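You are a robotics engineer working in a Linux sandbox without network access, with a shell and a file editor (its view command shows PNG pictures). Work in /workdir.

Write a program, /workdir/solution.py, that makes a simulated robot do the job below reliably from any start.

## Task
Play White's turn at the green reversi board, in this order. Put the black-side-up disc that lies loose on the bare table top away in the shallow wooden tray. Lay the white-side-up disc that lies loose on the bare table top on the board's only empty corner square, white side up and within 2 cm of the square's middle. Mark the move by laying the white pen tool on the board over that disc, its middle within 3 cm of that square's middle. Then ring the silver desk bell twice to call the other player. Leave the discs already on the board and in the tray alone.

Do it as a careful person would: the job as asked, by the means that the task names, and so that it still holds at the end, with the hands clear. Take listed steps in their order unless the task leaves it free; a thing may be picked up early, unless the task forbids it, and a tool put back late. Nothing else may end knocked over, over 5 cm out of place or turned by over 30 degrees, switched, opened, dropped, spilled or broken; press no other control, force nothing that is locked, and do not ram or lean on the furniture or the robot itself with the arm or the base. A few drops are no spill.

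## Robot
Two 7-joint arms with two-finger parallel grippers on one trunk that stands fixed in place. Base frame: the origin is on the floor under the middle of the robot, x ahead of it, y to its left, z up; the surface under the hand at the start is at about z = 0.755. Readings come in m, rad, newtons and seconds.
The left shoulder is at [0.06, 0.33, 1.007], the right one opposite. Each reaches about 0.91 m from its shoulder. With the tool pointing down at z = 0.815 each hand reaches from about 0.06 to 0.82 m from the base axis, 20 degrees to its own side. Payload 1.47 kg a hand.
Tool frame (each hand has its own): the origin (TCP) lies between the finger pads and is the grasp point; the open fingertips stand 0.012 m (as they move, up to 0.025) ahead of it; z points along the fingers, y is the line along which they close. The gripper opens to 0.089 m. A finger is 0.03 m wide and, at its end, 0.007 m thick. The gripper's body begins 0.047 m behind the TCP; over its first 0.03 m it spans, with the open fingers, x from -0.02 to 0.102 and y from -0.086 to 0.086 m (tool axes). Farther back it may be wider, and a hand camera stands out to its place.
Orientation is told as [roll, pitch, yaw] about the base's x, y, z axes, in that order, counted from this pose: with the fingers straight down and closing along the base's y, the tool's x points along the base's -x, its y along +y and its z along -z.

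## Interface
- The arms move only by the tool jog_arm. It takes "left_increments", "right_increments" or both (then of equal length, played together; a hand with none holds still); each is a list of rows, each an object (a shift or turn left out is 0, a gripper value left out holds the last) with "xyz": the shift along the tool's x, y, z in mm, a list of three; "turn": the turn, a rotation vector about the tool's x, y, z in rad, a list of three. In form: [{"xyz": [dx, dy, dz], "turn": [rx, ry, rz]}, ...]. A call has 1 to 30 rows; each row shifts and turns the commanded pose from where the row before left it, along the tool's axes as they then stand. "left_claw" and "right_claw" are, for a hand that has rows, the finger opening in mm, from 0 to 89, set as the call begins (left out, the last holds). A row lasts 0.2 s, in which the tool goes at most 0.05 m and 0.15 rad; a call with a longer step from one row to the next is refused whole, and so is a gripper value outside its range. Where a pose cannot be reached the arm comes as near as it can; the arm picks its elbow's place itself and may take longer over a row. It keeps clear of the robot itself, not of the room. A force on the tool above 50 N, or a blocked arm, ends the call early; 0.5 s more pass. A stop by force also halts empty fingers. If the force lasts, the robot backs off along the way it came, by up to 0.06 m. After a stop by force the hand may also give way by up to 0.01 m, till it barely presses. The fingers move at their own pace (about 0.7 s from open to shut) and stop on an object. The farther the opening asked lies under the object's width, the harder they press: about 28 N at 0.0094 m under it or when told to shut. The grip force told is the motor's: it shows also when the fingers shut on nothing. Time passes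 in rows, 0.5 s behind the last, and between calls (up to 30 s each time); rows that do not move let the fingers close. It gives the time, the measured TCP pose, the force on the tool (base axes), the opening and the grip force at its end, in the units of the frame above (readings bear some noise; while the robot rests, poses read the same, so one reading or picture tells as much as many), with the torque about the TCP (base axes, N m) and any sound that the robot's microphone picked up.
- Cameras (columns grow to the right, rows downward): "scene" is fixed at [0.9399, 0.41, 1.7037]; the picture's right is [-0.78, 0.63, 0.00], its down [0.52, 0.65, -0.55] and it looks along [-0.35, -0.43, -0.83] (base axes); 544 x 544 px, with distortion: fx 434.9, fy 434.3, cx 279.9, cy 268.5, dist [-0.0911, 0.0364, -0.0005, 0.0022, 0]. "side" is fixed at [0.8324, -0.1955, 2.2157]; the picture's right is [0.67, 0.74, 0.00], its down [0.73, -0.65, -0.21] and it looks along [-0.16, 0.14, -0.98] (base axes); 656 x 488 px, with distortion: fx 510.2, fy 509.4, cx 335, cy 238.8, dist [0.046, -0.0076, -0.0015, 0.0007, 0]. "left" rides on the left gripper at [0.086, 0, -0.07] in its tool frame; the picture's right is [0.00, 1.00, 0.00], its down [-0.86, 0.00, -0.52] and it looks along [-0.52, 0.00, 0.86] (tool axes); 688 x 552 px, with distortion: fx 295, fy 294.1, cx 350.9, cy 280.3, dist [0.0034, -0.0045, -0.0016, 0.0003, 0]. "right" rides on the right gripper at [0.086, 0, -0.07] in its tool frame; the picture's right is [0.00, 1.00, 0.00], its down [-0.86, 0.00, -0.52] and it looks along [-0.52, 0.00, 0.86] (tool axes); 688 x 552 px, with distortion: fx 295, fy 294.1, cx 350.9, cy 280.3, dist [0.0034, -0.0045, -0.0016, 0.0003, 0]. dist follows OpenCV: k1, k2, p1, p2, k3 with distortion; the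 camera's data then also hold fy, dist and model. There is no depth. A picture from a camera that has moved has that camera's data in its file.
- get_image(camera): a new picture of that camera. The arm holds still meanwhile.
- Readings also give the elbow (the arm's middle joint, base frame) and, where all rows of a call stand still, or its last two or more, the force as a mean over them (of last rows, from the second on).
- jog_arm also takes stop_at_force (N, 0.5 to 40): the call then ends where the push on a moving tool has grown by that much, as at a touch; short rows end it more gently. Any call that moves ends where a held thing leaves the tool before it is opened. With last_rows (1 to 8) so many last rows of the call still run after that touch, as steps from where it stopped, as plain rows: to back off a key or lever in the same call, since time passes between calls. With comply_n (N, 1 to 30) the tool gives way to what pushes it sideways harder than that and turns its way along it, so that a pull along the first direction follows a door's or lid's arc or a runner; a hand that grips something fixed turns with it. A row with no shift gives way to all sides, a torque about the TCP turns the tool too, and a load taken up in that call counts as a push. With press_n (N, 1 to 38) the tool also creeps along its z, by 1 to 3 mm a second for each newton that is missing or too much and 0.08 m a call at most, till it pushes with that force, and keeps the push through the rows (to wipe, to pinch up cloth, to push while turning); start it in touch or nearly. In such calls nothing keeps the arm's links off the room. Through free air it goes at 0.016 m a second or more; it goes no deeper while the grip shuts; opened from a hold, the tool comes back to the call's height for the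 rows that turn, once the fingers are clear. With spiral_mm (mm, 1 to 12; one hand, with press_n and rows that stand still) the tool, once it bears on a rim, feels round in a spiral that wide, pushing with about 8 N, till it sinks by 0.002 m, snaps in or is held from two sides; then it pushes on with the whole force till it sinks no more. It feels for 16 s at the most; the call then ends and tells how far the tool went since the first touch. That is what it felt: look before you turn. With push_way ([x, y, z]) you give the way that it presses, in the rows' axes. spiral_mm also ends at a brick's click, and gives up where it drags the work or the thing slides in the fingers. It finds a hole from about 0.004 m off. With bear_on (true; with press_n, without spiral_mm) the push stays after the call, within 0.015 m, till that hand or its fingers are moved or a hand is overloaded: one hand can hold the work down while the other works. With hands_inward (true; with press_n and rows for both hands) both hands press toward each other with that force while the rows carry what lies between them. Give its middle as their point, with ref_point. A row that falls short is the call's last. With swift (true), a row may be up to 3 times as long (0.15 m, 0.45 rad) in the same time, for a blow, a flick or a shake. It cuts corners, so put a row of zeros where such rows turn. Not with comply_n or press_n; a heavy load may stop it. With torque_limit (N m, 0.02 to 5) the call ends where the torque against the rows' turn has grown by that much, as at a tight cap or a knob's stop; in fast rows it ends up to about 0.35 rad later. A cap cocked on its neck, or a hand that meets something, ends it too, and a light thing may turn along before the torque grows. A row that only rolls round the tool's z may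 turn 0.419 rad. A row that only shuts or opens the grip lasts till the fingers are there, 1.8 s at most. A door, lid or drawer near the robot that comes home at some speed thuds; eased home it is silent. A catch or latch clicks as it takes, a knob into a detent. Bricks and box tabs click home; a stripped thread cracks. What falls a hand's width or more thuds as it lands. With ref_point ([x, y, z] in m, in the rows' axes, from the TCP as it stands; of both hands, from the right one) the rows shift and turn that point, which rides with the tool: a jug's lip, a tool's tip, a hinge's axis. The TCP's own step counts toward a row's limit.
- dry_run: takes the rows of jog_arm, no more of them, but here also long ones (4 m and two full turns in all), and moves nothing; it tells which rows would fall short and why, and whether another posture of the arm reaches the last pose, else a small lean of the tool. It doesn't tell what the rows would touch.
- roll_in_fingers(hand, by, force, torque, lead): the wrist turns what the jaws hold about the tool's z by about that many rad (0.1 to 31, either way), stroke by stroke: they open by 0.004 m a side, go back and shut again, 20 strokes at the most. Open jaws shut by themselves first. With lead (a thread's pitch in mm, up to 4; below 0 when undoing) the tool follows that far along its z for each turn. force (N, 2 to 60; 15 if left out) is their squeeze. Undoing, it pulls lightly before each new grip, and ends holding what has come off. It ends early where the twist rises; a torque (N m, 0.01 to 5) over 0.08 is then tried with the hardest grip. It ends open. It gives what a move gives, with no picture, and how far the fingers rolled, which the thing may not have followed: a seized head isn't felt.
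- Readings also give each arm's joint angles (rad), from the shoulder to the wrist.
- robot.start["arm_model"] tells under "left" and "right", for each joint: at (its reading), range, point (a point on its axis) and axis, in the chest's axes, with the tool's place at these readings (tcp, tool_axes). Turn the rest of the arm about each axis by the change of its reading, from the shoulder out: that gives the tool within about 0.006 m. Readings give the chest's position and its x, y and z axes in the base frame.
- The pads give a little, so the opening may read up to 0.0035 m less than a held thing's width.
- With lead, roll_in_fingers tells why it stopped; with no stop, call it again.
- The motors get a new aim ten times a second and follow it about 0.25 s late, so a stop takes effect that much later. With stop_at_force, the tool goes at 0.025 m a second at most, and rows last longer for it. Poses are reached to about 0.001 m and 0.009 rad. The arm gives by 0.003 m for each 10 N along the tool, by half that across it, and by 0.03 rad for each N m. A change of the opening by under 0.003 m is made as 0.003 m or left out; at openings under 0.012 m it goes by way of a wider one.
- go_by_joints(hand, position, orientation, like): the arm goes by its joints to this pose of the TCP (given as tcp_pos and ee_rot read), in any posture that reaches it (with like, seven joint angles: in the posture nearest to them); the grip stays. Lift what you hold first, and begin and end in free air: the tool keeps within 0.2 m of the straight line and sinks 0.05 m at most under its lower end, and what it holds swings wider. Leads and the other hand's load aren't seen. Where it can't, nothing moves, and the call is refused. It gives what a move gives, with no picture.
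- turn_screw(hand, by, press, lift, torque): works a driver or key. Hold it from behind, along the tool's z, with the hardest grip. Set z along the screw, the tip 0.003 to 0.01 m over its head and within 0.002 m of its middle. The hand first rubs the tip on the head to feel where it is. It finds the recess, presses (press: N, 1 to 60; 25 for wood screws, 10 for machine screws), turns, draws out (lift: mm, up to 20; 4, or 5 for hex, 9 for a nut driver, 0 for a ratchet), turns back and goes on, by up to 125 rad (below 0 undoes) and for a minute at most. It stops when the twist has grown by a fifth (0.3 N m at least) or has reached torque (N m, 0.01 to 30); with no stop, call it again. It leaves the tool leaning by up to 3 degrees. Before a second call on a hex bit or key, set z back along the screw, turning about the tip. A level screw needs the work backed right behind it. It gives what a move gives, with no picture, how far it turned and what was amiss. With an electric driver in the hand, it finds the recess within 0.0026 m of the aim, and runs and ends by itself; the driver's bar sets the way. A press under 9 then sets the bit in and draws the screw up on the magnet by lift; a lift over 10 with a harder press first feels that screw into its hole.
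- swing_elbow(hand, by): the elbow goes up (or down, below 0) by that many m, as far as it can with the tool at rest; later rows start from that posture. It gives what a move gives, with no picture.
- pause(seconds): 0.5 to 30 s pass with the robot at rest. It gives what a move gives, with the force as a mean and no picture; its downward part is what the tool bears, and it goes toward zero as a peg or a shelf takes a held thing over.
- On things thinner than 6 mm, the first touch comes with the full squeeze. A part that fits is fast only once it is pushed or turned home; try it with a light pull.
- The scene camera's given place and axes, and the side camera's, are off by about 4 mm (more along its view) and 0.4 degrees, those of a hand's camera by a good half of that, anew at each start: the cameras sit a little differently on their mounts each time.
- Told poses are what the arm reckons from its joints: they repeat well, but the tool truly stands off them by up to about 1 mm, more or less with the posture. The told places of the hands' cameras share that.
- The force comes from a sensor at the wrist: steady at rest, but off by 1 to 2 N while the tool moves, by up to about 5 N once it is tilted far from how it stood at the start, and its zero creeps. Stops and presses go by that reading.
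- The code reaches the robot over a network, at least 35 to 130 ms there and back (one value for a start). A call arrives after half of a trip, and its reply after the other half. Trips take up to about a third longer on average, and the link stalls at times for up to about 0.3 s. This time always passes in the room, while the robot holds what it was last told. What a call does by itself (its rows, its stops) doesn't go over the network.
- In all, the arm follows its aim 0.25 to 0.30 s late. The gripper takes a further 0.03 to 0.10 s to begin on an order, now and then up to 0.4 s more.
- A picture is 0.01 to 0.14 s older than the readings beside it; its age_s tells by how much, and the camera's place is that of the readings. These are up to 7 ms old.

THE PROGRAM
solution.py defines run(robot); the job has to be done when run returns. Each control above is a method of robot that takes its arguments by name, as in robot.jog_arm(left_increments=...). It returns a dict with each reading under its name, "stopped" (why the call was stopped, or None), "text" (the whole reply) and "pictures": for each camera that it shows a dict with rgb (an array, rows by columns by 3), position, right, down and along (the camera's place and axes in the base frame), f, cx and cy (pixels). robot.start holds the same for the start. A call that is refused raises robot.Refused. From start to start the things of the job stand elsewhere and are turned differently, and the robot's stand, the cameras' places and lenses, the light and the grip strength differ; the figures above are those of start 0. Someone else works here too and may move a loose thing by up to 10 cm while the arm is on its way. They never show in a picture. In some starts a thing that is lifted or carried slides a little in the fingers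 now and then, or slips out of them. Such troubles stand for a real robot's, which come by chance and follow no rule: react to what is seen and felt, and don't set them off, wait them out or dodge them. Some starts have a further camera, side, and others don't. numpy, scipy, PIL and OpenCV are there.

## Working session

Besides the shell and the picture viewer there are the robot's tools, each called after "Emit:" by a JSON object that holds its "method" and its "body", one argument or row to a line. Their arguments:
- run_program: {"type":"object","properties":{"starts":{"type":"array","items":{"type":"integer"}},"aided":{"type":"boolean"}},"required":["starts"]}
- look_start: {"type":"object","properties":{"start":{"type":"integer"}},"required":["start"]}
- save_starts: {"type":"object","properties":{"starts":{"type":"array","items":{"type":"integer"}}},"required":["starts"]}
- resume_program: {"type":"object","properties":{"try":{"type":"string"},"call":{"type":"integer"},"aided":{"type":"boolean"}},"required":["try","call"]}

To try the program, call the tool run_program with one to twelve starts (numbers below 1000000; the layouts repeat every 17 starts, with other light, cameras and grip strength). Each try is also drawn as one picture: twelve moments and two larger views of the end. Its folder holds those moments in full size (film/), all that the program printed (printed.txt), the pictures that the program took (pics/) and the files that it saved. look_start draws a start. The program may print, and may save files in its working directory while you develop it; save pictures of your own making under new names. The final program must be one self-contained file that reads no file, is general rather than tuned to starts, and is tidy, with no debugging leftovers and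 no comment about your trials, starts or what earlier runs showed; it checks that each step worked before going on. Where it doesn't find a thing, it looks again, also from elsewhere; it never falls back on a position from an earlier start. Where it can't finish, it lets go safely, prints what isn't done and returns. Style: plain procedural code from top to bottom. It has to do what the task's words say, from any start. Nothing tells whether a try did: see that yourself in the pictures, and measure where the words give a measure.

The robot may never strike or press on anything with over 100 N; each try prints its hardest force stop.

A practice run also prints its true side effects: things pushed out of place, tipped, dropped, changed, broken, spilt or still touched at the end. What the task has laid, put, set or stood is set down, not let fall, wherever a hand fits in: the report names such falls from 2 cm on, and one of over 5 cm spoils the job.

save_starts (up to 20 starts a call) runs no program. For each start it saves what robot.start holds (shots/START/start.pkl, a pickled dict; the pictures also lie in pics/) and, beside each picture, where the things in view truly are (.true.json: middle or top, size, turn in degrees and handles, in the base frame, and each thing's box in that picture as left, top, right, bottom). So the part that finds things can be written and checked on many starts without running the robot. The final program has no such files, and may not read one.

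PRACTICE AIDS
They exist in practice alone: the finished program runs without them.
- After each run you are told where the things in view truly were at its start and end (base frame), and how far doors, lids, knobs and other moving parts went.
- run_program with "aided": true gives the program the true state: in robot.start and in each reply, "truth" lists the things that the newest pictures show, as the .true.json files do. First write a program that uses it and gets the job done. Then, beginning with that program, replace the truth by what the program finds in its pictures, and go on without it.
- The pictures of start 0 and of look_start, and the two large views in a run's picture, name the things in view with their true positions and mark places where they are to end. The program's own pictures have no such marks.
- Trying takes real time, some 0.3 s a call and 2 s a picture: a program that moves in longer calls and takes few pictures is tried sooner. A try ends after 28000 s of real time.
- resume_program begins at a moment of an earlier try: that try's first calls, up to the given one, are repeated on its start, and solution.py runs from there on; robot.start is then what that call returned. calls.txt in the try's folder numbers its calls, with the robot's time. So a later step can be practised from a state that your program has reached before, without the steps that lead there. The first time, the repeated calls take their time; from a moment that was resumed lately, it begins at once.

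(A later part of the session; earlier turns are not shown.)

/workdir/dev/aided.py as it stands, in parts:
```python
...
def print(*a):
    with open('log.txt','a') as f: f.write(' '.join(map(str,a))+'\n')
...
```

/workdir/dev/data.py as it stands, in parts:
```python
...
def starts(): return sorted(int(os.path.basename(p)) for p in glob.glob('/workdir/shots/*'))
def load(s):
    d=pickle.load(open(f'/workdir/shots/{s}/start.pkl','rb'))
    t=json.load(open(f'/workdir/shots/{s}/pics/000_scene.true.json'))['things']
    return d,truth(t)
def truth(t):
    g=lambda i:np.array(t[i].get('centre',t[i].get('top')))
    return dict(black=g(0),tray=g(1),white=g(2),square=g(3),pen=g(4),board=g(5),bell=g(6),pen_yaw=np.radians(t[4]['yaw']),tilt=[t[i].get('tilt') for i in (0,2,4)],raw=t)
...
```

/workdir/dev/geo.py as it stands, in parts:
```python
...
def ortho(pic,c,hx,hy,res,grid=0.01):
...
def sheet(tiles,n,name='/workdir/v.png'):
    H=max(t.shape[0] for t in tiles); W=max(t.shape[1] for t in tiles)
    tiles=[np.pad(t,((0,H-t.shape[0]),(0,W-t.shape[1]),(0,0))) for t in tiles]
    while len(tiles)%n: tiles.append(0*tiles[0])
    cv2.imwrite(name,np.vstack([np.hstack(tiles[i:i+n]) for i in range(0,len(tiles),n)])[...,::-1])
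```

```bash
cd /workdir && cat dev/tail.py dev/mk.sh dev/sm.py dev/data.py dev/geo.py; ls runs | tail -20; ls runs/012_start103
```

```text
# ======== dev tail
import pickle as _pk, functools as _ft, time as _tm
_L={'n':0,'was':{},'t':0}
def _log(*a):
    with open('log.txt','a') as f: f.write(f"{_L['t']:6.1f} "+' '.join(map(str,a))+'\n')
def _fmt(x):
    if isinstance(x,dict) and 'middle' in x: return f"<{x.get('kind')} {np.round(x['middle'],4).tolist()} yaw={x.get('yaw',0):.3f} s={x.get('support',0):.2f}>"
    if isinstance(x,dict): return '.'
    if isinstance(x,np.ndarray): return str(np.round(x,4).tolist()) if x.size<8 else '[..]'
    if isinstance(x,(list,tuple)): return '['+','.join(_fmt(y) for y in x[:4])+']'
    if isinstance(x,float): return f'{x:.4f}'
    if callable(x): return ''
    return str(x)
def _wrap(name):
    f=globals()[name]
    def g(*a,**k):
        r=f(*a,**k); _log(name,*[_fmt(x) for x in a],'->',_fmt(r)); return r
    globals()[name]=g
for _n in 'spot_board measure_board observe find plan_grasp still_there feel_down pick_up carry tray_places corner_places off_corner is_in_tray is_on_corner is_over_disc'.split(): _wrap(_n)
class _Proxy:
    def __init__(s,r): s.r=r; s.start=r.start; s.Refused=r.Refused; s.last=r.start
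    def jog_arm(s,**k):
        r=s.r.jog_arm(**k); s.last=r; _L['t']=r['clock']; h='left' if 'left_increments' in k else 'right'
        _log('   jog',h,len(k[h+'_increments']),r[h+'_tcp_pos'],r[h+'_ee_rot'],'w',r[h+'_width'],'g',r[h+'_grip_force'],'q7',r[h+'_joint angles'][6],r.get('heard') or '',(r['stopped'] or '')[:90]); return r
    def get_image(s,camera):
        r=s.r.get_image(camera=camera); _L['n']+=1; _log('   pic',_L['n'],camera)
        t=r.get('truth')
        if _SAVE: _pk.dump({'pic':r['pictures'][camera],'truth':t,'reading':{k:v for k,v in s.last.items() if k not in('pictures','truth','arm_model')},'cam':camera},open(f"p{_L['n']:02d}_x_{camera}.pkl",'wb'))
        if t:
            for i,nm in enumerate('black tray white square pen board bell'.split()):
                c=np.array(t[i].get('centre',t[i].get('top'))); old=_L['was'].get(nm)
                if old is None or np.linalg.norm(old-c)>0.0015: _log('      TRUTH',nm,c.tolist(),'yaw',t[i].get('yaw'),'tilt',t[i].get('tilt'))
                _L['was'][nm]=c
        return r
_run=run; _SAVE=False
def run(robot):
    _run(_Proxy(robot))
#!/bin/bash
cd /workdir; cat dev/main.py dev/tail.py > solution.py; [ -n "$1" ] && sed -i 's/_SAVE=False/_SAVE=True/' solution.py; python -c "import solution"
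import sys,glob,re,json,numpy as np
for f in sorted(glob.glob(f'/workdir/runs/{sys.argv[1]}_*/log.txt'),key=lambda f:int(re.search(r'start(\d+)',f)[1])):
    L=open(f).read().split('\n'); ev=[]; T={}; sup={}
    for l in L:
        w=l.split()
        if len(w)<2: continue
        if w[1]=='TRUTH':
            p=np.array(json.loads(l[l.index('['):l.index(']')+1])); 
            if w[2] in T and w[2] not in('black','white','pen'): ev.append(f'{w[0]} MOVED {w[2]} {np.round(p-T[w[2]],3)}')
            T[w[2]]=p
            if w[-1] not in('0','1','None'): ev.append(f'{w[0]} tilt {w[2]} {w[-1]}')
        elif l.endswith(('-> False','-> None')) and w[1]!='spot_board': ev.append(f"{w[0]} {w[1]} {(re.search(r'black|white|pen|tray|bell|board',l[15:]) or [''])[0]}")
        elif w[1]=='jog' and 'stopped' in l and 'force on the tool changed' not in l: ev.append(w[0]+' '+l[l.index('stopped'):][-45:])
        elif w[1]=='observe':
            m=re.search(r'-> <(\w+) .* s=([\d.]+)',l); sup[m[1]]=min(sup.get(m[1],1),float(m[2]))
    q=max(abs(float(m)) for m in re.findall(r'q7 (\S+)',' '.join(L)))
    res=' '.join(f"{k}{np.round((T[k]-T[r])[:2]*1000).astype(int).tolist()}" for k,r in(('black','tray'),('white','square'),('pen','square'))) if T else ''
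    print(f.split('/')[3],L[-2].split()[0],res,'q7',q,'clicks',sum('click' in l for l in L),'sup',[v for v in sup.values()]); ev and print('     ','; '.join(ev)[:700])
import pickle, json, glob, numpy as np, os, re
def starts(): return sorted(int(os.path.basename(p)) for p in glob.glob('/workdir/shots/*'))
def load(s):
    d=pickle.load(open(f'/workdir/shots/{s}/start.pkl','rb'))
    t=json.load(open(f'/workdir/shots/{s}/pics/000_scene.true.json'))['things']
    return d,truth(t)
def truth(t):
    g=lambda i:np.array(t[i].get('centre',t[i].get('top')))
    return dict(black=g(0),tray=g(1),white=g(2),square=g(3),pen=g(4),board=g(5),bell=g(6),pen_yaw=np.radians(t[4]['yaw']),tilt=[t[i].get('tilt') for i in (0,2,4)],raw=t)
def hand(tag,runs='00[67]_*'):
    for f in sorted(glob.glob(f'/workdir/runs/{runs}/p*_{tag}_*.pkl')):
        d=pickle.load(open(f,'rb'))
        if not re.fullmatch(r'p\d+_'+tag.replace('*','.*')+r'_(left|right|scene)\.pkl',os.path.basename(f)): continue
        yield f[14:],d['pic'],truth(d['truth']),d
from scipy.spatial.transform import Rotation
R0=np.diag([-1.,1,-1])
def tip(w): return np.interp(w,[0,.02,.03,.045,.055,.07,.089],[.0247,.0254,.025,.0238,.0222,.0187,.0124])
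def bodies(r):
    out=[]
    for h in('left','right'):
        pos=np.array(r[h+'_tcp_pos']); R=Rotation.from_euler('xyz',r[h+'_ee_rot']).as_matrix()@R0; w=r[h+'_width']; t=tip(w); o=[]
        for s in(-1,1):
            pad=[(x,s*(w/2+y),t+z) for x in(-.016,.016) for y,z in((-.001,.001),(.008,.001),(-.001,-.045),(.018,-.045))]
            link=[(x,s*y,z) for x in(-.016,.016) for y,z in((w/2-.001,t-.040),(w/2+.020,t-.036),(.004,-.055),(.07,-.06))]
            o+= [pad,link]
        o.append([(x,y,-.046) for x in(-.02,.028) for y in(-.08,.08)])
        out+=[pos+np.array(b)@R.T for b in o]
    return out
import numpy as np, cv2
def project(pic,P):
    d=np.asarray(P)-pic['position']; z=d@pic['along']; x=d@pic['right']/z; y=d@pic['down']/z
    k1,k2,p1,p2,k3=pic['dist']; r=x*x+y*y; s=1+r*(k1+r*(k2+r*k3))
    return pic['cx']+pic['f']*(x*s+2*p1*x*y+p2*(r+2*x*x)), pic['cy']+pic['fy']*(y*s+p1*(r+2*y*y)+2*p2*x*y)
def ortho(pic,c,hx,hy,res,grid=0.01):
    X,Y=np.meshgrid(c[0]+np.arange(-hx,hx,res),c[1]+np.arange(-hy,hy,res),indexing='ij')
    u,v=project(pic,np.dstack([X,Y,0*X+c[2]]))
    im=cv2.remap(pic['rgb'],u.astype('f4'),v.astype('f4'),cv2.INTER_CUBIC)
    if grid:
        for a in np.arange(-20,21)*grid:
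            for b in np.arange(-20,21)*grid:
                cv2.circle(im,(int(round((b+hy)/res)),int(round((a+hx)/res))),2 if a or b else 4,(255,0,0),-1)
    return im
def sheet(tiles,n,name='/workdir/v.png'):
    H=max(t.shape[0] for t in tiles); W=max(t.shape[1] for t in tiles)
    tiles=[np.pad(t,((0,H-t.shape[0]),(0,W-t.shape[1]),(0,0))) for t in tiles]
    while len(tiles)%n: tiles.append(0*tiles[0])
    cv2.imwrite(name,np.vstack([np.hstack(tiles[i:i+n]) for i in range(0,len(tiles),n)])[...,::-1])
007_start5
007_start6
007_start7
007_start8
007_start9
011_start0
011_start5
011_start7
012_start100
012_start101
012_start102
012_start103
012_start104
012_start105
012_start106
012_start107
012_start108
012_start109
012_start110
012_start111
calls.txt
film
film.png
log.txt
p01_x_scene.pkl
p02_x_right.pkl
p03_x_left.pkl
p04_x_side.pkl
p05_x_right.pkl
p06_x_scene.pkl
p07_x_right.pkl
p08_x_left.pkl
p09_x_side.pkl
p10_x_left.pkl
p11_x_left.pkl
p12_x_scene.pkl
p13_x_right.pkl
p14_x_left.pkl
p15_x_side.pkl
p16_x_left.pkl
p17_x_left.pkl
p18_x_scene.pkl
p19_x_right.pkl
p20_x_left.pkl
p21_x_side.pkl
p22_x_left.pkl
p23_x_left.pkl
p24_x_left.pkl
p25_x_left.pkl
p26_x_left.pkl
p27_x_left.pkl
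p28_x_left.pkl
p29_x_scene.pkl
p30_x_right.pkl
p31_x_left.pkl
p32_x_side.pkl
p33_x_left.pkl
p34_x_left.pkl
p35_x_left.pkl
p36_x_left.pkl
p37_x_left.pkl
p38_x_left.pkl
p39_x_left.pkl
p40_x_left.pkl
p41_x_left.pkl
p42_x_scene.pkl
p43_x_right.pkl
p44_x_left.pkl
p45_x_side.pkl
p46_x_right.pkl
p47_x_right.pkl
p48_x_right.pkl
p49_x_right.pkl
p50_x_right.pkl
p51_x_right.pkl
p52_x_right.pkl
p53_x_right.pkl
p54_x_scene.pkl
p55_x_right.pkl
p56_x_left.pkl
p57_x_side.pkl
p58_x_right.pkl
p59_x_right.pkl
p60_x_right.pkl
p61_x_right.pkl
p62_x_right.pkl
p63_x_right.pkl
p64_x_right.pkl
p65_x_right.pkl
p66_x_right.pkl
p67_x_right.pkl
p68_x_right.pkl
p69_x_right.pkl
p70_x_right.pkl
p71_x_left.pkl
p72_x_left.pkl
pics
printed.txt
solution.py
```

```bash
cd /workdir && sed -n '/^def is_over_disc/,$p' dev/main.py | tail -n +11; echo ------; grep -n "" runs/012_start103/log.txt | sed -n 55,135p | cut -c1-220
```

```text
def look_round(job):
    find_board(job)
    job['bell'] = find(job, 'bell')
    note_tray(job, find(job, 'tray'))


def put_black_disc_away(job):
    bring(job, nearer_hand(job['tray']['middle']), 'black', tray_places, is_in_tray)


def lay_white_disc(job):
    bring(job, nearer_hand(square_middles(job['board'])[7, 7]), 'white', corner_places, is_on_corner)
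    job['board']['empty'][7, 7] = False


def lay_pen(job):
    bring(job, nearer_hand(square_middles(job['board'])[7, 7]), 'pen', pen_places, is_over_disc)


def ring_bell(job):
    """Presses the plunger with shut fingers till it has been heard twice; looks again after a miss."""
    hand = nearer_hand(job['bell']['middle'])
    job['clicks'] = 0
    for force in (4, 6, 8, 10):
        bell = find(job, 'bell', hand, job['bell']['middle'])
        yaw = unwound(job, hand, bell['middle'], bearing(hand, bell['middle']) + np.pi)
        pitch = max(apart(bell['middle'], SHOULDERS[hand]) - REACH - 0.01, 0) / 0.24  # leaning out reaches farther
        top = bell['middle'] + BELL_HEIGHT * UP - fingertip(0) * tool_axes([0, 0, 0, 0, pitch, yaw])[:, 2]
        move(job, hand, job['aim'][hand][:3], yaw, pitch, opening=0.0)
        while move(job, hand, top + 0.016 * UP, yaw, pitch) and job['clicks'] < 2:
            before = job['clicks']
            move(job, hand, top - 0.014 * UP, yaw, pitch, step=0.002, stop_at_force=force)
            if job['clicks'] == before:
                break
        move(job, hand, top + 0.06 * UP, yaw, pitch)
        if job['clicks'] >= 2:
            return
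    raise RuntimeError(f"the bell was heard {job['clicks']} times")


STEPS = [('find the board, the bell and the tray', look_round),
         ('put the black disc in the tray', put_black_disc_away),
         ('lay the white disc on the empty corner', lay_white_disc),
         ('lay the pen tool over the white disc', lay_pen),
         ('ring the bell twice', ring_bell)]


def run(robot):
    job = {'robot': robot, 'now': robot.start, 'table': START_SURFACE, 'handled': set(), 'clicks': 0}
    job['aim'] = {hand: measured_pose(job, hand) for hand in SIDES}
    for number, (_, step) in enumerate(STEPS):
        try:
            step(job)
        except (RuntimeError, robot.Refused) as trouble:
            print(f'Stopped: {trouble}. Not done: ' + '; '.join(name for name, _ in STEPS[number:]) + '.')
            break
    else:
        print("White's turn is played.")
    for hand in SIDES:
        let_go(job, hand)
        park(job, hand)
------
55:  33.0 observe . . <black [0.3711, 0.1632, 0.7241] yaw=-0.000 s=1.00> -> <black [0.3711, 0.163, 0.7241] yaw=-0.000 s=1.00>
56:  33.0 find . black left -> <black [0.3711, 0.163, 0.7241] yaw=-0.000 s=1.00>
57:  35.8    jog left 5 [0.5195, 0.1982, 0.944] [-0.005, 0.0, -3.141] w 0.0889 g 0.0 q7 0.323  
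58:  35.8    pic 24 left
59:  35.8 observe . . <tray [0.5459, 0.1983, 0.7241] yaw=1.569 s=1.00> -> <tray [0.5457, 0.1991, 0.7241] yaw=1.568 s=1.00>
60:  35.8 tray_places . left -> [[[0.5672, 0.1996, 0.0],3.1395]]
61:  35.8 plan_grasp . left <black [0.3711, 0.163, 0.7241] yaw=-0.000 s=1.00> [] -> [-3.1429,0.0000]
62:  38.5    jog left 5 [0.346, 0.1628, 0.9445] [0.003, -0.002, -3.14] w 0.0889 g 0.0 q7 0.192  
63:  38.5    pic 25 left
64:  38.5 observe . . <black [0.3711, 0.163, 0.7241] yaw=-0.000 s=1.00> -> <black [0.3712, 0.1633, 0.7241] yaw=-0.000 s=1.00>
65:  40.3    jog left 5 [0.3709, 0.1625, 0.779] [0.002, -0.006, -3.141] w 0.0502 g 0.0 q7 0.524  
66:  40.3    pic 26 left
67:  40.3 still_there . left <black [0.3712, 0.1633, 0.7241] yaw=-0.000 s=1.00> -> True
68:  43.5    jog left 15 [0.3722, 0.1631, 0.7478] [0.002, -0.002, -3.14] w 0.0502 g 0.0 q7 0.773  stopped in row 13 (left hand): the force on the tool changed by as much as was asked; the 
69:  43.5 feel_down . left [0.3712, 0.1633, 0.7241] 0.7241 -> 0.7248
70:  43.5    pic 27 left
71:  43.5 still_there . left <black [0.3712, 0.1633, 0.7241] yaw=-0.000 s=1.00> -> True
72:  44.4    jog left 1 [0.3707, 0.1632, 0.7498] [0.002, 0.007, -3.14] w 0.0502 g 0.0 q7 0.766  
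73:  45.4    jog left 1 [0.3707, 0.1632, 0.7499] [0.002, 0.007, -3.14] w 0.0346 g 22.6 q7 0.764  
74:  46.2    jog left 1 [0.3705, 0.1639, 0.7623] [-0.004, 0.004, -3.14] w 0.0346 g 22.4 q7 0.67  
75:  46.2 pick_up . left <black [0.3712, 0.1633, 0.7241] yaw=-0.000 s=1.00> -3.1429 0.0000 True -> True
76:  49.0    jog left 11 [0.5666, 0.1996, 0.7837] [-0.005, 0.0, 3.142] w 0.0346 g 23.2 q7 0.59  
77:  49.0 carry . left black [0.5672, 0.1996, 0.0] 3.1395 -> True
78:  51.9    jog left 14 [0.5672, 0.1997, 0.7563] [0.003, 0.002, 3.141] w 0.0346 g 22.8 q7 0.611  stopped in row 12 (left hand): the force on the tool changed by as much as was asked; the 
79:  51.9 feel_down . left [0.567, 0.1996, 0.7836] 0.7298 -> 0.7317
80:  52.9    jog left 1 [0.5672, 0.1997, 0.7562] [0.003, 0.002, 3.141] w 0.0391 g 0.0 q7 0.611  
81:  54.5    jog left 5 [0.5667, 0.1988, 0.9452] [0.003, 0.003, 3.141] w 0.0391 g 0.0 q7 0.398  
82:  55.9    jog left 1 [0.5412, 0.1991, 0.944] [-0.005, 0.0, 3.14] w 0.0889 g 0.0 q7 0.368  
83:  55.9    pic 28 left
84:  55.9       TRUTH black [0.567, 0.2, 0.733] yaw 159.0 tilt 0
85:  55.9 observe . . <black [0.567, 0.1996, 0.7836] yaw=0.000 s=0.00> -> None
86:  57.9    jog left 6 [0.3799, 0.3397, 0.9805] [-0.002, 0.0, 3.14] w 0.0889 g 0.0 q7 -0.281  
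87:  57.9    pic 29 scene
88:  57.9    pic 30 right
89:  57.9    pic 31 left
90:  57.9    pic 32 side
91:  60.5    jog left 6 [0.541, 0.1917, 0.945] [-0.002, -0.005, 3.138] w 0.0889 g 0.1 q7 0.391  
92:  60.5    pic 33 left
93:  60.5 observe . . <black [0.567, 0.192, 0.7298] yaw=0.000 s=0.00> -> <black [0.5672, 0.199, 0.7298] yaw=0.000 s=0.85>
94:  61.5    jog left 1 [0.5419, 0.1992, 0.9451] [-0.002, -0.003, 3.138] w 0.0889 g 0.1 q7 0.372  
95:  61.5    pic 34 left
96:  61.5 observe . . <black [0.5672, 0.199, 0.7298] yaw=0.000 s=0.85> -> None
97:  65.0    jog left 14 [0.3606, -0.2361, 0.94] [0.044, 0.061, 2.19] w 0.0889 g 0.1 q7 0.44  stopped in row 14 (right hand): the force on the tool passed its limit at 54 N (the readin
98:  65.0    pic 35 left
99:  65.0 observe . . <black [0.342, -0.357, 0.7248] yaw=0.000 s=0.00> -> None
100:  69.1    jog left 17 [0.7479, 0.2828, 0.9625] [-0.028, 0.005, 3.066] w 0.0889 g 0.1 q7 0.133  
101:  69.1    pic 36 left
102:  69.1 observe . . <black [0.822, 0.282, 0.7248] yaw=0.000 s=0.00> -> None
103:  74.2    jog left 21 [0.4, 0.0007, 1.0252] [0.003, 0.004, 0.37] w 0.0889 g 0.0 q7 -1.679  
104:  74.2    pic 37 left
105:  77.9    jog left 15 [0.4002, 0.001, 1.0255] [0.003, -0.003, 2.368] w 0.0889 g 0.1 q7 0.056  
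106:  77.9    pic 38 left
107:  81.6    jog left 15 [0.4004, 0.0008, 1.0255] [0.003, -0.002, -1.913] w 0.0889 g 0.0 q7 2.047  
108:  81.6    pic 39 left
109:  84.0    jog left 7 [0.5584, 0.1744, 0.944] [0.0, -0.002, -1.915] w 0.0889 g 0.1 q7 1.243  
110:  84.0    pic 40 left
111:  84.0 observe . . <black [0.567, 0.198, 0.7298] yaw=0.000 s=0.00> -> <black [0.5664, 0.2011, 0.7298] yaw=-0.000 s=0.92>
112:  84.9    jog left 1 [0.5574, 0.1766, 0.945] [0.002, 0.0, -1.913] w 0.0889 g 0.0 q7 1.244  
113:  84.9    pic 41 left
114:  84.9 observe . . <black [0.5664, 0.2011, 0.7298] yaw=-0.000 s=0.92> -> <black [0.566, 0.2001, 0.7298] yaw=-0.000 s=0.92>
115:  84.9 find . black left [0.567, 0.1996, 0.7836] -> <black [0.566, 0.2001, 0.7298] yaw=-0.000 s=0.92>
116:  84.9 observe . . <tray [0.5457, 0.1991, 0.7241] yaw=1.568 s=1.00> -> <tray [0.545, 0.2003, 0.7248] yaw=1.567 s=1.00>
117:  84.9 is_in_tray . <black [0.566, 0.2001, 0.7298] yaw=-0.000 s=0.92> -> True
118:  87.2    jog left 7 [0.38, 0.3403, 0.9797] [0.005, 0.0, -1.913] w 0.0889 g 0.1 q7 1.754  
119:  87.2    pic 42 scene
120:  87.2    pic 43 right
121:  87.2    pic 44 left
122:  87.2    pic 45 side
123:  91.1    jog right 10 [0.4298, 0.0082, 0.9584] [0.024, 0.031, -0.962] w 0.0889 g 0.1 q7 -1.452  
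124:  91.1    pic 46 right
125:  91.1 observe . . <white [0.393, 0.051, 0.7248] yaw=0.000 s=0.00> -> <white [0.3963, 0.058, 0.7248] yaw=0.000 s=1.00>
126:  92.2    jog right 1 [0.4114, 0.0371, 0.9454] [0.002, -0.002, -0.963] w 0.0889 g 0.0 q7 -1.342  
127:  92.2    pic 47 right
128:  92.2 observe . . <white [0.3963, 0.058, 0.7248] yaw=0.000 s=1.00> -> <white [0.3956, 0.0573, 0.7248] yaw=0.000 s=1.00>
129:  92.2 find . white right -> <white [0.3956, 0.0573, 0.7248] yaw=0.000 s=1.00>
130:  94.1    jog right 6 [0.6034, -0.077, 0.9447] [-0.005, 0.0, -1.569] w 0.0889 g 0.1 q7 -1.129  
131:  94.1    pic 48 right
132:  94.1 measure_board . <board [0.7507, -0.1982, 0.7776] yaw=1.574 s=0.00> -> <board [0.751, -0.1996, 0.7768] yaw=1.574 s=0.00>
133:  94.1 corner_places . right -> [[[0.6095, -0.0531, 0.7768],-1.5674]]
134:  94.1 plan_grasp . right <white [0.3956, 0.0573, 0.7248] yaw=0.000 s=1.00> [] -> [-1.5679,0.0000]
135:  96.3    jog right 6 [0.395, 0.0313, 0.9454] [0.0, 0.0, -1.569] w 0.0889 g 0.0 q7 -0.733  
```

```bash
cd /workdir && grep -n -B6 -A3 "passed its limit" runs/012_start104/log.txt | cut -c1-200; grep -n "observe . . <black" runs/012_start109/log.txt | cut -c1-200; cd dev; python - <<'E'
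from data import *
import numpy as np
P={k:[] for k in 'black white pen tray bell square'.split()}
for s in starts():
    d,t=load(s)
    for k in P: P[k].append(t[k])
for k in P:
    a=np.array(P[k]); print(k,a.min(0),a.max(0))
for s in range(17):
    d,t=load(s); print(s,[np.round(t[k][:2],2).tolist() for k in P], 'side' in d['pictures'], np.round(d['left_tcp_pos'],2),np.round(d['right_tcp_pos'],2))
E
```

```text
91-  55.1    jog left 6 [0.5442, 0.1973, 0.945] [0.0, -0.002, -3.141] w 0.0888 g 0.1 q7 0.265  
92-  55.1    pic 33 left
93-  55.1 observe . . <black [0.57, 0.198, 0.7294] yaw=0.000 s=0.00> -> None
94-  58.2    jog left 12 [0.2952, 0.5882, 0.9448] [0.004, 0.0, -3.141] w 0.0888 g 0.1 q7 -0.578  
95-  58.2    pic 34 left
96-  58.2 observe . . <black [0.321, 0.588, 0.7244] yaw=0.000 s=0.00> -> None
97:  63.3    jog left 22 [0.3877, -0.2347, 0.9354] [0.014, 0.068, 2.142] w 0.0888 g 0.1 q7 0.182  stopped in row 22 (right hand): the force on the tool passed its limit at 59 N (the readin
98-  63.3    pic 35 left
99-  63.3 observe . . <black [0.417, -0.33, 0.7244] yaw=0.000 s=0.00> -> None
100-  66.8    jog left 14 [0.4045, 0.0011, 1.0358] [0.024, -0.002, 0.363] w 0.0888 g 0.1 q7 -2.002  
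60:  33.3 observe . . <black [0.39, 0.111, 0.7265] yaw=0.000 s=0.00> -> <black [0.391, 0.1123, 0.7265] yaw=-0.000 s=1.00>
63:  35.1 observe . . <black [0.391, 0.1123, 0.7265] yaw=-0.000 s=1.00> -> <black [0.3911, 0.1123, 0.7265] yaw=-0.000 s=1.00>
72:  39.1 observe . . <black [0.3911, 0.1123, 0.7265] yaw=-0.000 s=1.00> -> <black [0.3907, 0.1125, 0.7265] yaw=0.000 s=1.00>
93:  57.2 observe . . <black [0.5678, 0.1529, 0.7835] yaw=0.000 s=0.00> -> <black [0.5618, 0.1024, 0.7297] yaw=0.000 s=1.00>
97:  58.4 observe . . <black [0.5618, 0.1024, 0.7297] yaw=0.000 s=1.00> -> <black [0.5665, 0.1557, 0.7297] yaw=0.000 s=0.94>
101:  59.6 observe . . <black [0.5665, 0.1557, 0.7297] yaw=0.000 s=0.94> -> None
111:  65.1 observe . . <black [0.567, 0.09, 0.7297] yaw=0.000 s=0.00> -> <black [0.5662, 0.1561, 0.7297] yaw=-0.000 s=0.94>
115:  66.3 observe . . <black [0.5662, 0.1561, 0.7297] yaw=-0.000 s=0.94> -> None
118:  67.3 observe . . <black [0.567, 0.147, 0.7297] yaw=0.000 s=0.00> -> <black [0.5662, 0.1557, 0.7297] yaw=-0.000 s=0.92>
121:  68.3 observe . . <black [0.5662, 0.1557, 0.7297] yaw=-0.000 s=0.92> -> None
124:  69.6 observe . . <black [0.495, 0.153, 0.7247] yaw=0.000 s=0.00> -> <black [0.5668, 0.1553, 0.7297] yaw=-0.000 s=0.85>
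127:  70.8 observe . . <black [0.5668, 0.1553, 0.7297] yaw=-0.000 s=0.85> -> <black [0.5664, 0.1555, 0.7297] yaw=0.000 s=0.92>
black [0.312 0.021 0.728] [0.448 0.172 0.728]
white [ 0.387 -0.051  0.728] [0.496 0.056 0.728]
pen [ 0.257 -0.115  0.73 ] [0.402 0.    0.73 ]
tray [0.545 0.1   0.729] [0.595 0.2   0.729]
bell [0.74  0.07  0.783] [0.79  0.17  0.783]
square [ 0.603 -0.153  0.778] [ 0.653 -0.053  0.778]
0 [[0.37, 0.16], [0.42, 0.05], [0.35, -0.01], [0.55, 0.2], [0.74, 0.17], [0.6, -0.05]] True [0.46 0.32 0.98] [ 0.57 -0.1   0.96]
1 [[0.37, 0.16], [0.4, 0.06], [0.33, -0.01], [0.55, 0.2], [0.74, 0.17], [0.6, -0.05]] True [0.45 0.31 1.01] [ 0.38 -0.11  1.07]
2 [[0.35, 0.1], [0.39, 0.05], [0.32, -0.03], [0.55, 0.2], [0.74, 0.17], [0.6, -0.05]] True [0.42 0.26 1.01] [ 0.45 -0.12  1.05]
3 [[0.31, 0.09], [0.39, 0.0], [0.29, -0.07], [0.55, 0.15], [0.74, 0.12], [0.6, -0.1]] True [0.41 0.22 1.07] [ 0.44 -0.13  1.02]
4 [[0.37, 0.11], [0.46, 0.03], [0.34, -0.07], [0.6, 0.15], [0.79, 0.12], [0.65, -0.1]] True [0.46 0.26 0.97] [ 0.44 -0.16  0.99]
5 [[0.45, 0.17], [0.44, 0.03], [0.37, -0.01], [0.6, 0.2], [0.79, 0.17], [0.65, -0.05]] True [0.43 0.32 1.03] [ 0.45 -0.11  0.99]
6 [[0.38, 0.12], [0.44, 0.0], [0.32, -0.06], [0.6, 0.15], [0.79, 0.12], [0.65, -0.1]] True [0.47 0.23 1.  ] [ 0.45 -0.11  1.01]
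7 [[0.39, 0.11], [0.42, 0.03], [0.35, -0.05], [0.55, 0.15], [0.74, 0.12], [0.6, -0.1]] True [0.45 0.29 1.03] [ 0.44 -0.14  1.06]
8 [[0.35, 0.02], [0.42, -0.05], [0.34, -0.11], [0.55, 0.1], [0.74, 0.07], [0.6, -0.15]] True [0.44 0.14 1.06] [ 0.49 -0.22  0.99]
9 [[0.33, 0.13], [0.41, 0.02], [0.26, -0.07], [0.55, 0.15], [0.74, 0.12], [0.6, -0.1]] True [0.41 0.22 1.05] [ 0.44 -0.13  1.05]
10 [[0.38, 0.13], [0.45, 0.03], [0.28, -0.07], [0.55, 0.15], [0.74, 0.12], [0.6, -0.1]] True [0.46 0.21 1.02] [ 0.44 -0.13  1.03]
11 [[0.42, 0.13], [0.39, -0.02], [0.28, -0.06], [0.55, 0.15], [0.74, 0.12], [0.6, -0.1]] True [0.43 0.18 1.03] [ 0.45 -0.1   1.03]
12 [[0.41, 0.13], [0.39, -0.03], [0.29, -0.06], [0.55, 0.15], [0.74, 0.12], [0.6, -0.1]] True [0.45 0.27 0.97] [ 0.45 -0.12  1.01]
13 [[0.41, 0.12], [0.5, 0.05], [0.38, -0.06], [0.6, 0.15], [0.79, 0.12], [0.65, -0.1]] True [0.39 0.25 1.07] [ 0.45 -0.11  1.  ]
14 [[0.44, 0.08], [0.45, -0.04], [0.4, -0.12], [0.6, 0.1], [0.79, 0.07], [0.65, -0.15]] True [0.47 0.25 1.  ] [ 0.42 -0.2   1.03]
15 [[0.31, 0.09], [0.41, 0.0], [0.29, -0.07], [0.55, 0.15], [0.74, 0.12], [0.6, -0.1]] True [0.43 0.17 1.07] [ 0.44 -0.15  1.  ]
16 [[0.36, 0.15], [0.39, 0.04], [0.34, 0.0], [0.55, 0.2], [0.74, 0.17], [0.6, -0.05]] True [0.4  0.24 1.06] [ 0.58 -0.08  1.05]
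```

```bash
cd /workdir/dev && cat t_fine.py; cat > t_tray.py <<'E'
import sys,pickle,glob,numpy as np,re
import main as M
from data import *
from geo import *
tiles=[]
for f in sys.argv[1:]:
    d=pickle.load(open(f,'rb')); t=truth(d['truth']); 
    tiles.append(ortho(d['pic'],t['black'],0.05,0.05,0.00025,0))
sheet(tiles,3)
E
python t_tray.py ../runs/012_start103/p{28,33,34,40}_x_left.pkl; ls ../runs/012_start104 ../runs/012_start109 | head -0; grep -n -A2 "TRUTH black" ../runs/012_start1*/log.txt | grep -B2 "None" | cut -c1-160
```

```text
import sys,time; sys.path.insert(0,'/workdir/dev')
from data import *; from main import *
np.set_printoptions(suppress=True,linewidth=200,precision=2)
rng=np.random.default_rng(0)
for kind,tag in [a.split(':') for a in sys.argv[1:]]:
    rows=[]
    for f,p,t,d in hand(tag):
        v=make_view(p,bodies(d['reading'])); true=t[kind].copy()
        true[2]={'tray':0.7244,'bell':0.7244,'board':0.778,'pen':true[2]-0.0057}.get(kind,true[2]-0.0032)
        yaw={'pen':t['pen_yaw']+np.pi,'tray':np.pi/2,'board':np.pi/2}.get(kind,0.)
        if kind=='pen': true=true+about_z(yaw)@[-0.0205,0.004,0]
        rough={'kind':kind,'middle':true+rng.uniform(-1,1,3)*({'board':0.014}.get(kind,0.003)),'yaw':yaw+rng.uniform(-1,1)*(.015 if kind=='board' else .05)}
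        m=(measure_board if kind=='board' else MEASURES[kind])(v,rough)
        if m is None: print(f,'None'); continue
        e=(m['middle']-true)@about_z(yaw)*1000
        if kind=='board': e=(square_middles(m)[7,7]-t['square'])*1000
        rows.append(np.r_[e,np.degrees(wrapped(m['yaw']-yaw)),m.get('support',0)])
    a=np.array(rows); len(a) and print(kind,tag,len(a),'\n  mean',a.mean(0),' std',a.std(0),'\n  min ',a.min(0),' max',a.max(0))
../runs/012_start100/log.txt:4:   4.0       TRUTH black [0.313, 0.09, 0.728] yaw -119.0 tilt 0
../runs/012_start100/log.txt-5-   4.0       TRUTH tray [0.545, 0.15, 0.729] yaw -90.0 tilt None
--
--
../runs/012_start101/log.txt:4:   5.1       TRUTH black [0.358, 0.152, 0.728] yaw -86.0 tilt 0
../runs/012_start101/log.txt-5-   5.1       TRUTH tray [0.545, 0.2, 0.729] yaw -90.0 tilt None
--
--
../runs/012_start102/log.txt:4:   3.7       TRUTH black [0.369, 0.165, 0.728] yaw 121.0 tilt 0
../runs/012_start102/log.txt-5-   3.7       TRUTH tray [0.545, 0.2, 0.729] yaw -90.0 tilt None
--
--
../runs/012_start103/log.txt:4:   3.6       TRUTH black [0.371, 0.164, 0.728] yaw 162.0 tilt 0
../runs/012_start103/log.txt-5-   3.6       TRUTH tray [0.545, 0.2, 0.729] yaw -90.0 tilt None
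--
--
../runs/012_start103/log.txt:84:  55.9       TRUTH black [0.567, 0.2, 0.733] yaw 159.0 tilt 0
../runs/012_start103/log.txt-85-  55.9 observe . . <black [0.567, 0.1996, 0.7836] yaw=0.000 s=0.00> -> None
--
--
../runs/012_start104/log.txt:4:   3.9       TRUTH black [0.349, 0.104, 0.728] yaw -145.0 tilt 0
../runs/012_start104/log.txt-5-   3.9       TRUTH tray [0.545, 0.2, 0.729] yaw -90.0 tilt None
--
--
../runs/012_start104/log.txt:84:  50.8       TRUTH black [0.567, 0.201, 0.733] yaw -145.0 tilt 0
../runs/012_start104/log.txt-85-  50.8 observe . . <black [0.5669, 0.2, 0.783] yaw=0.000 s=0.00> -> None
--
--
../runs/012_start105/log.txt:4:   4.4       TRUTH black [0.312, 0.094, 0.728] yaw 158.0 tilt 0
../runs/012_start105/log.txt-5-   4.4       TRUTH tray [0.545, 0.15, 0.729] yaw -90.0 tilt None
--
--
../runs/012_start106/log.txt:4:   3.4       TRUTH black [0.371, 0.109, 0.728] yaw -50.0 tilt 0
../runs/012_start106/log.txt-5-   3.4       TRUTH tray [0.595, 0.15, 0.729] yaw -90.0 tilt None
--
--
../runs/012_start107/log.txt:4:   3.9       TRUTH black [0.448, 0.172, 0.728] yaw -108.0 tilt 0
../runs/012_start107/log.txt-5-   3.9       TRUTH tray [0.595, 0.2, 0.729] yaw -90.0 tilt None
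--
--
../runs/012_start108/log.txt:4:   3.5       TRUTH black [0.377, 0.124, 0.728] yaw 132.0 tilt 0
../runs/012_start108/log.txt-5-   3.5       TRUTH tray [0.595, 0.15, 0.729] yaw -90.0 tilt None
--
--
../runs/012_start109/log.txt:4:   4.0       TRUTH black [0.39, 0.11, 0.728] yaw -90.0 tilt 0
../runs/012_start109/log.txt-5-   4.0       TRUTH tray [0.545, 0.15, 0.729] yaw -90.0 tilt None
--
--
../runs/012_start110/log.txt:4:   3.8       TRUTH black [0.353, 0.021, 0.728] yaw -146.0 tilt 0
../runs/012_start110/log.txt-5-   3.8       TRUTH tray [0.545, 0.1, 0.729] yaw -90.0 tilt None
--
--
../runs/012_start111/log.txt:4:   3.4       TRUTH black [0.328, 0.127, 0.728] yaw 163.0 tilt 0
../runs/012_start111/log.txt-5-   3.4       TRUTH tray [0.545, 0.15, 0.729] yaw -90.0 tilt None
```

View /workdir/v.png

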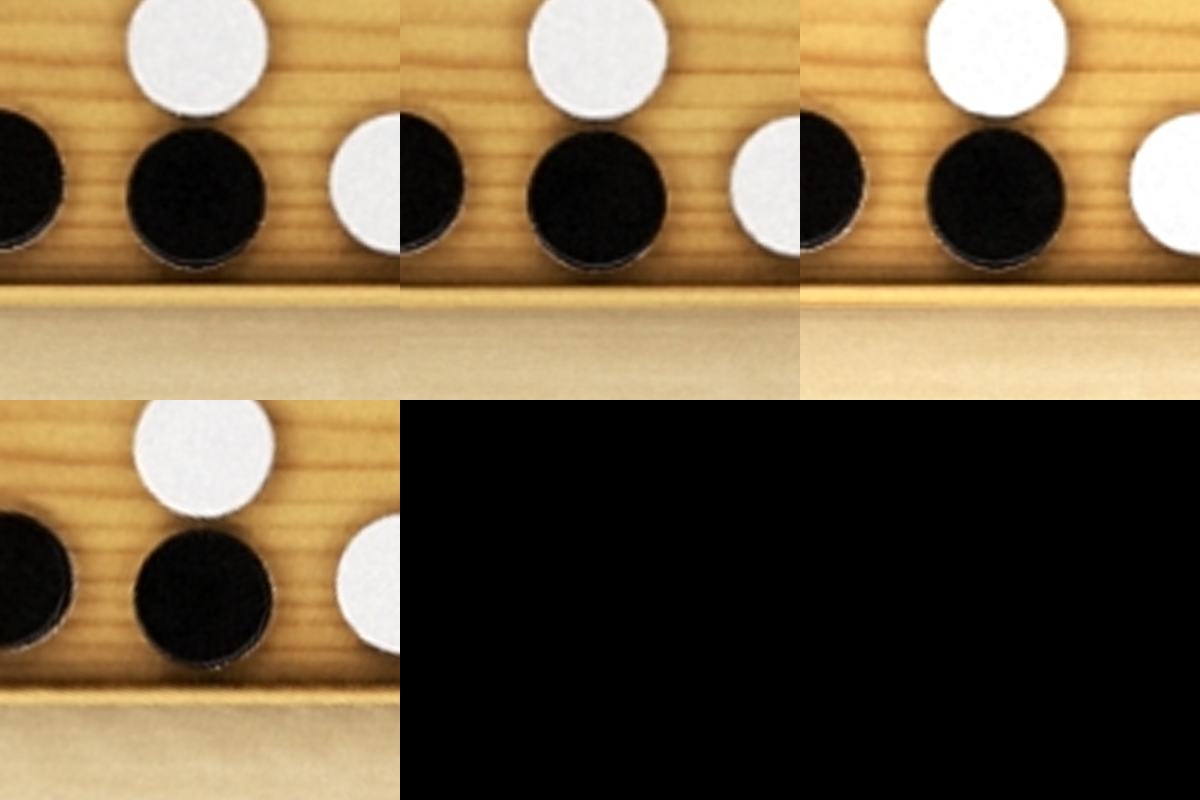

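```bash
cd /workdir/dev && cat > harness.py <<'E'
import sys,pickle,glob,re,numpy as np
sys.path.insert(0,'/workdir/dev')
from main import *
import main as M
from data import bodies
np.set_printoptions(suppress=True,linewidth=200,precision=4)
def named(t):
    out={}
    for x in t:
        n=x['name'] if 'name' in x else x.get('label')
        out[n]=x
    return out
E
python - <<'E'
import pickle
d=pickle.load(open('/workdir/runs/012_start103/p28_x_left.pkl','rb'))
for x in d['truth']: print(x)
E
```

```text
{'name': 'reversi disc', 'centre': [0.567, 0.2, 0.733], 'size': [0.034, 0.034, 0.006], 'yaw': 159.0, 'tilt': 0, 'foot_top_z': [0.729, 0.736]}
{'name': 'disc tray', 'top': [0.545, 0.2, 0.729], 'size': [0.15, 0.086], 'yaw': -90.0}
{'name': 'reversi disc', 'centre': [0.395, 0.056, 0.728], 'size': [0.034, 0.034, 0.006], 'yaw': 80.0, 'tilt': 0, 'foot_top_z': [0.724, 0.731]}
{'name': 'board square a eight', 'top': [0.603, -0.053, 0.778], 'size': [0.042, 0.042], 'yaw': -90.0}
{'name': 'pen tool', 'centre': [0.333, -0.013, 0.73], 'size': [0.135, 0.02, 0.011], 'yaw': -90.0, 'tilt': 0, 'foot_top_z': [0.724, 0.736]}
{'name': 'reversi board', 'centre': [0.75, -0.2, 0.769], 'size': [0.388, 0.388, 0.03], 'yaw': -90.0, 'tilt': 0, 'foot_top_z': [0.754, 0.784]}
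{'name': 'bell plunger', 'centre': [0.74, 0.17, 0.783], 'moves': 'slides', 'axis': [0.0, 0.0, -1.0], 'now': -0.0, 'shut_open': [0.0, 0.005]}
{'name': 'reversi disc', 'centre': [0.529, 0.2, 0.733], 'size': [0.034, 0.034, 0.006], 'yaw': -40.0, 'tilt': 0, 'foot_top_z': [0.729, 0.736]}
{'name': 'disc tray', 'centre': [0.545, 0.2, 0.733], 'size': [0.16, 0.095, 0.018], 'yaw': -90.0, 'tilt': 0, 'foot_top_z': [0.724, 0.742]}
{'name': 'reversi disc', 'centre': [0.562, 0.15, 0.733], 'size': [0.034, 0.034, 0.006], 'yaw': 10.0, 'tilt': 0, 'foot_top_z': [0.729, 0.736]}
{'name': 'reversi disc', 'centre': [0.563, 0.25, 0.733], 'size': [0.034, 0.034, 0.006], 'yaw': -90.0, 'tilt': 0, 'foot_top_z': [0.729, 0.736]}
{'name': 'desk bell', 'centre': [0.74, 0.17, 0.749], 'size': [0.085, 0.085, 0.05], 'yaw': -90.0, 'tilt': 0, 'foot_top_z': [0.724, 0.774]}
{'name': 'reversi disc', 'centre': [0.605, -0.349, 0.781], 'size': [0.034, 0.034, 0.006], 'yaw': 88.0, 'tilt': 0, 'foot_top_z': [0.778, 0.784]}
{'name': 'reversi disc', 'centre': [0.603, -0.304, 0.781], 'size': [0.034, 0.034, 0.006], 'yaw': 51.0, 'tilt': 0, 'foot_top_z': [0.778, 0.784]}
{'name': 'reversi disc', 'centre': [0.601, -0.263, 0.781], 'size': [0.034, 0.034, 0.006], 'yaw': -23.0, 'tilt': 0, 'foot_top_z': [0.778, 0.784]}
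{'name': 'reversi disc', 'centre': [0.604, -0.221, 0.781], 'size': [0.034, 0.034, 0.006], 'yaw': -60.0, 'tilt': 0, 'foot_top_z': [0.778, 0.784]}
```

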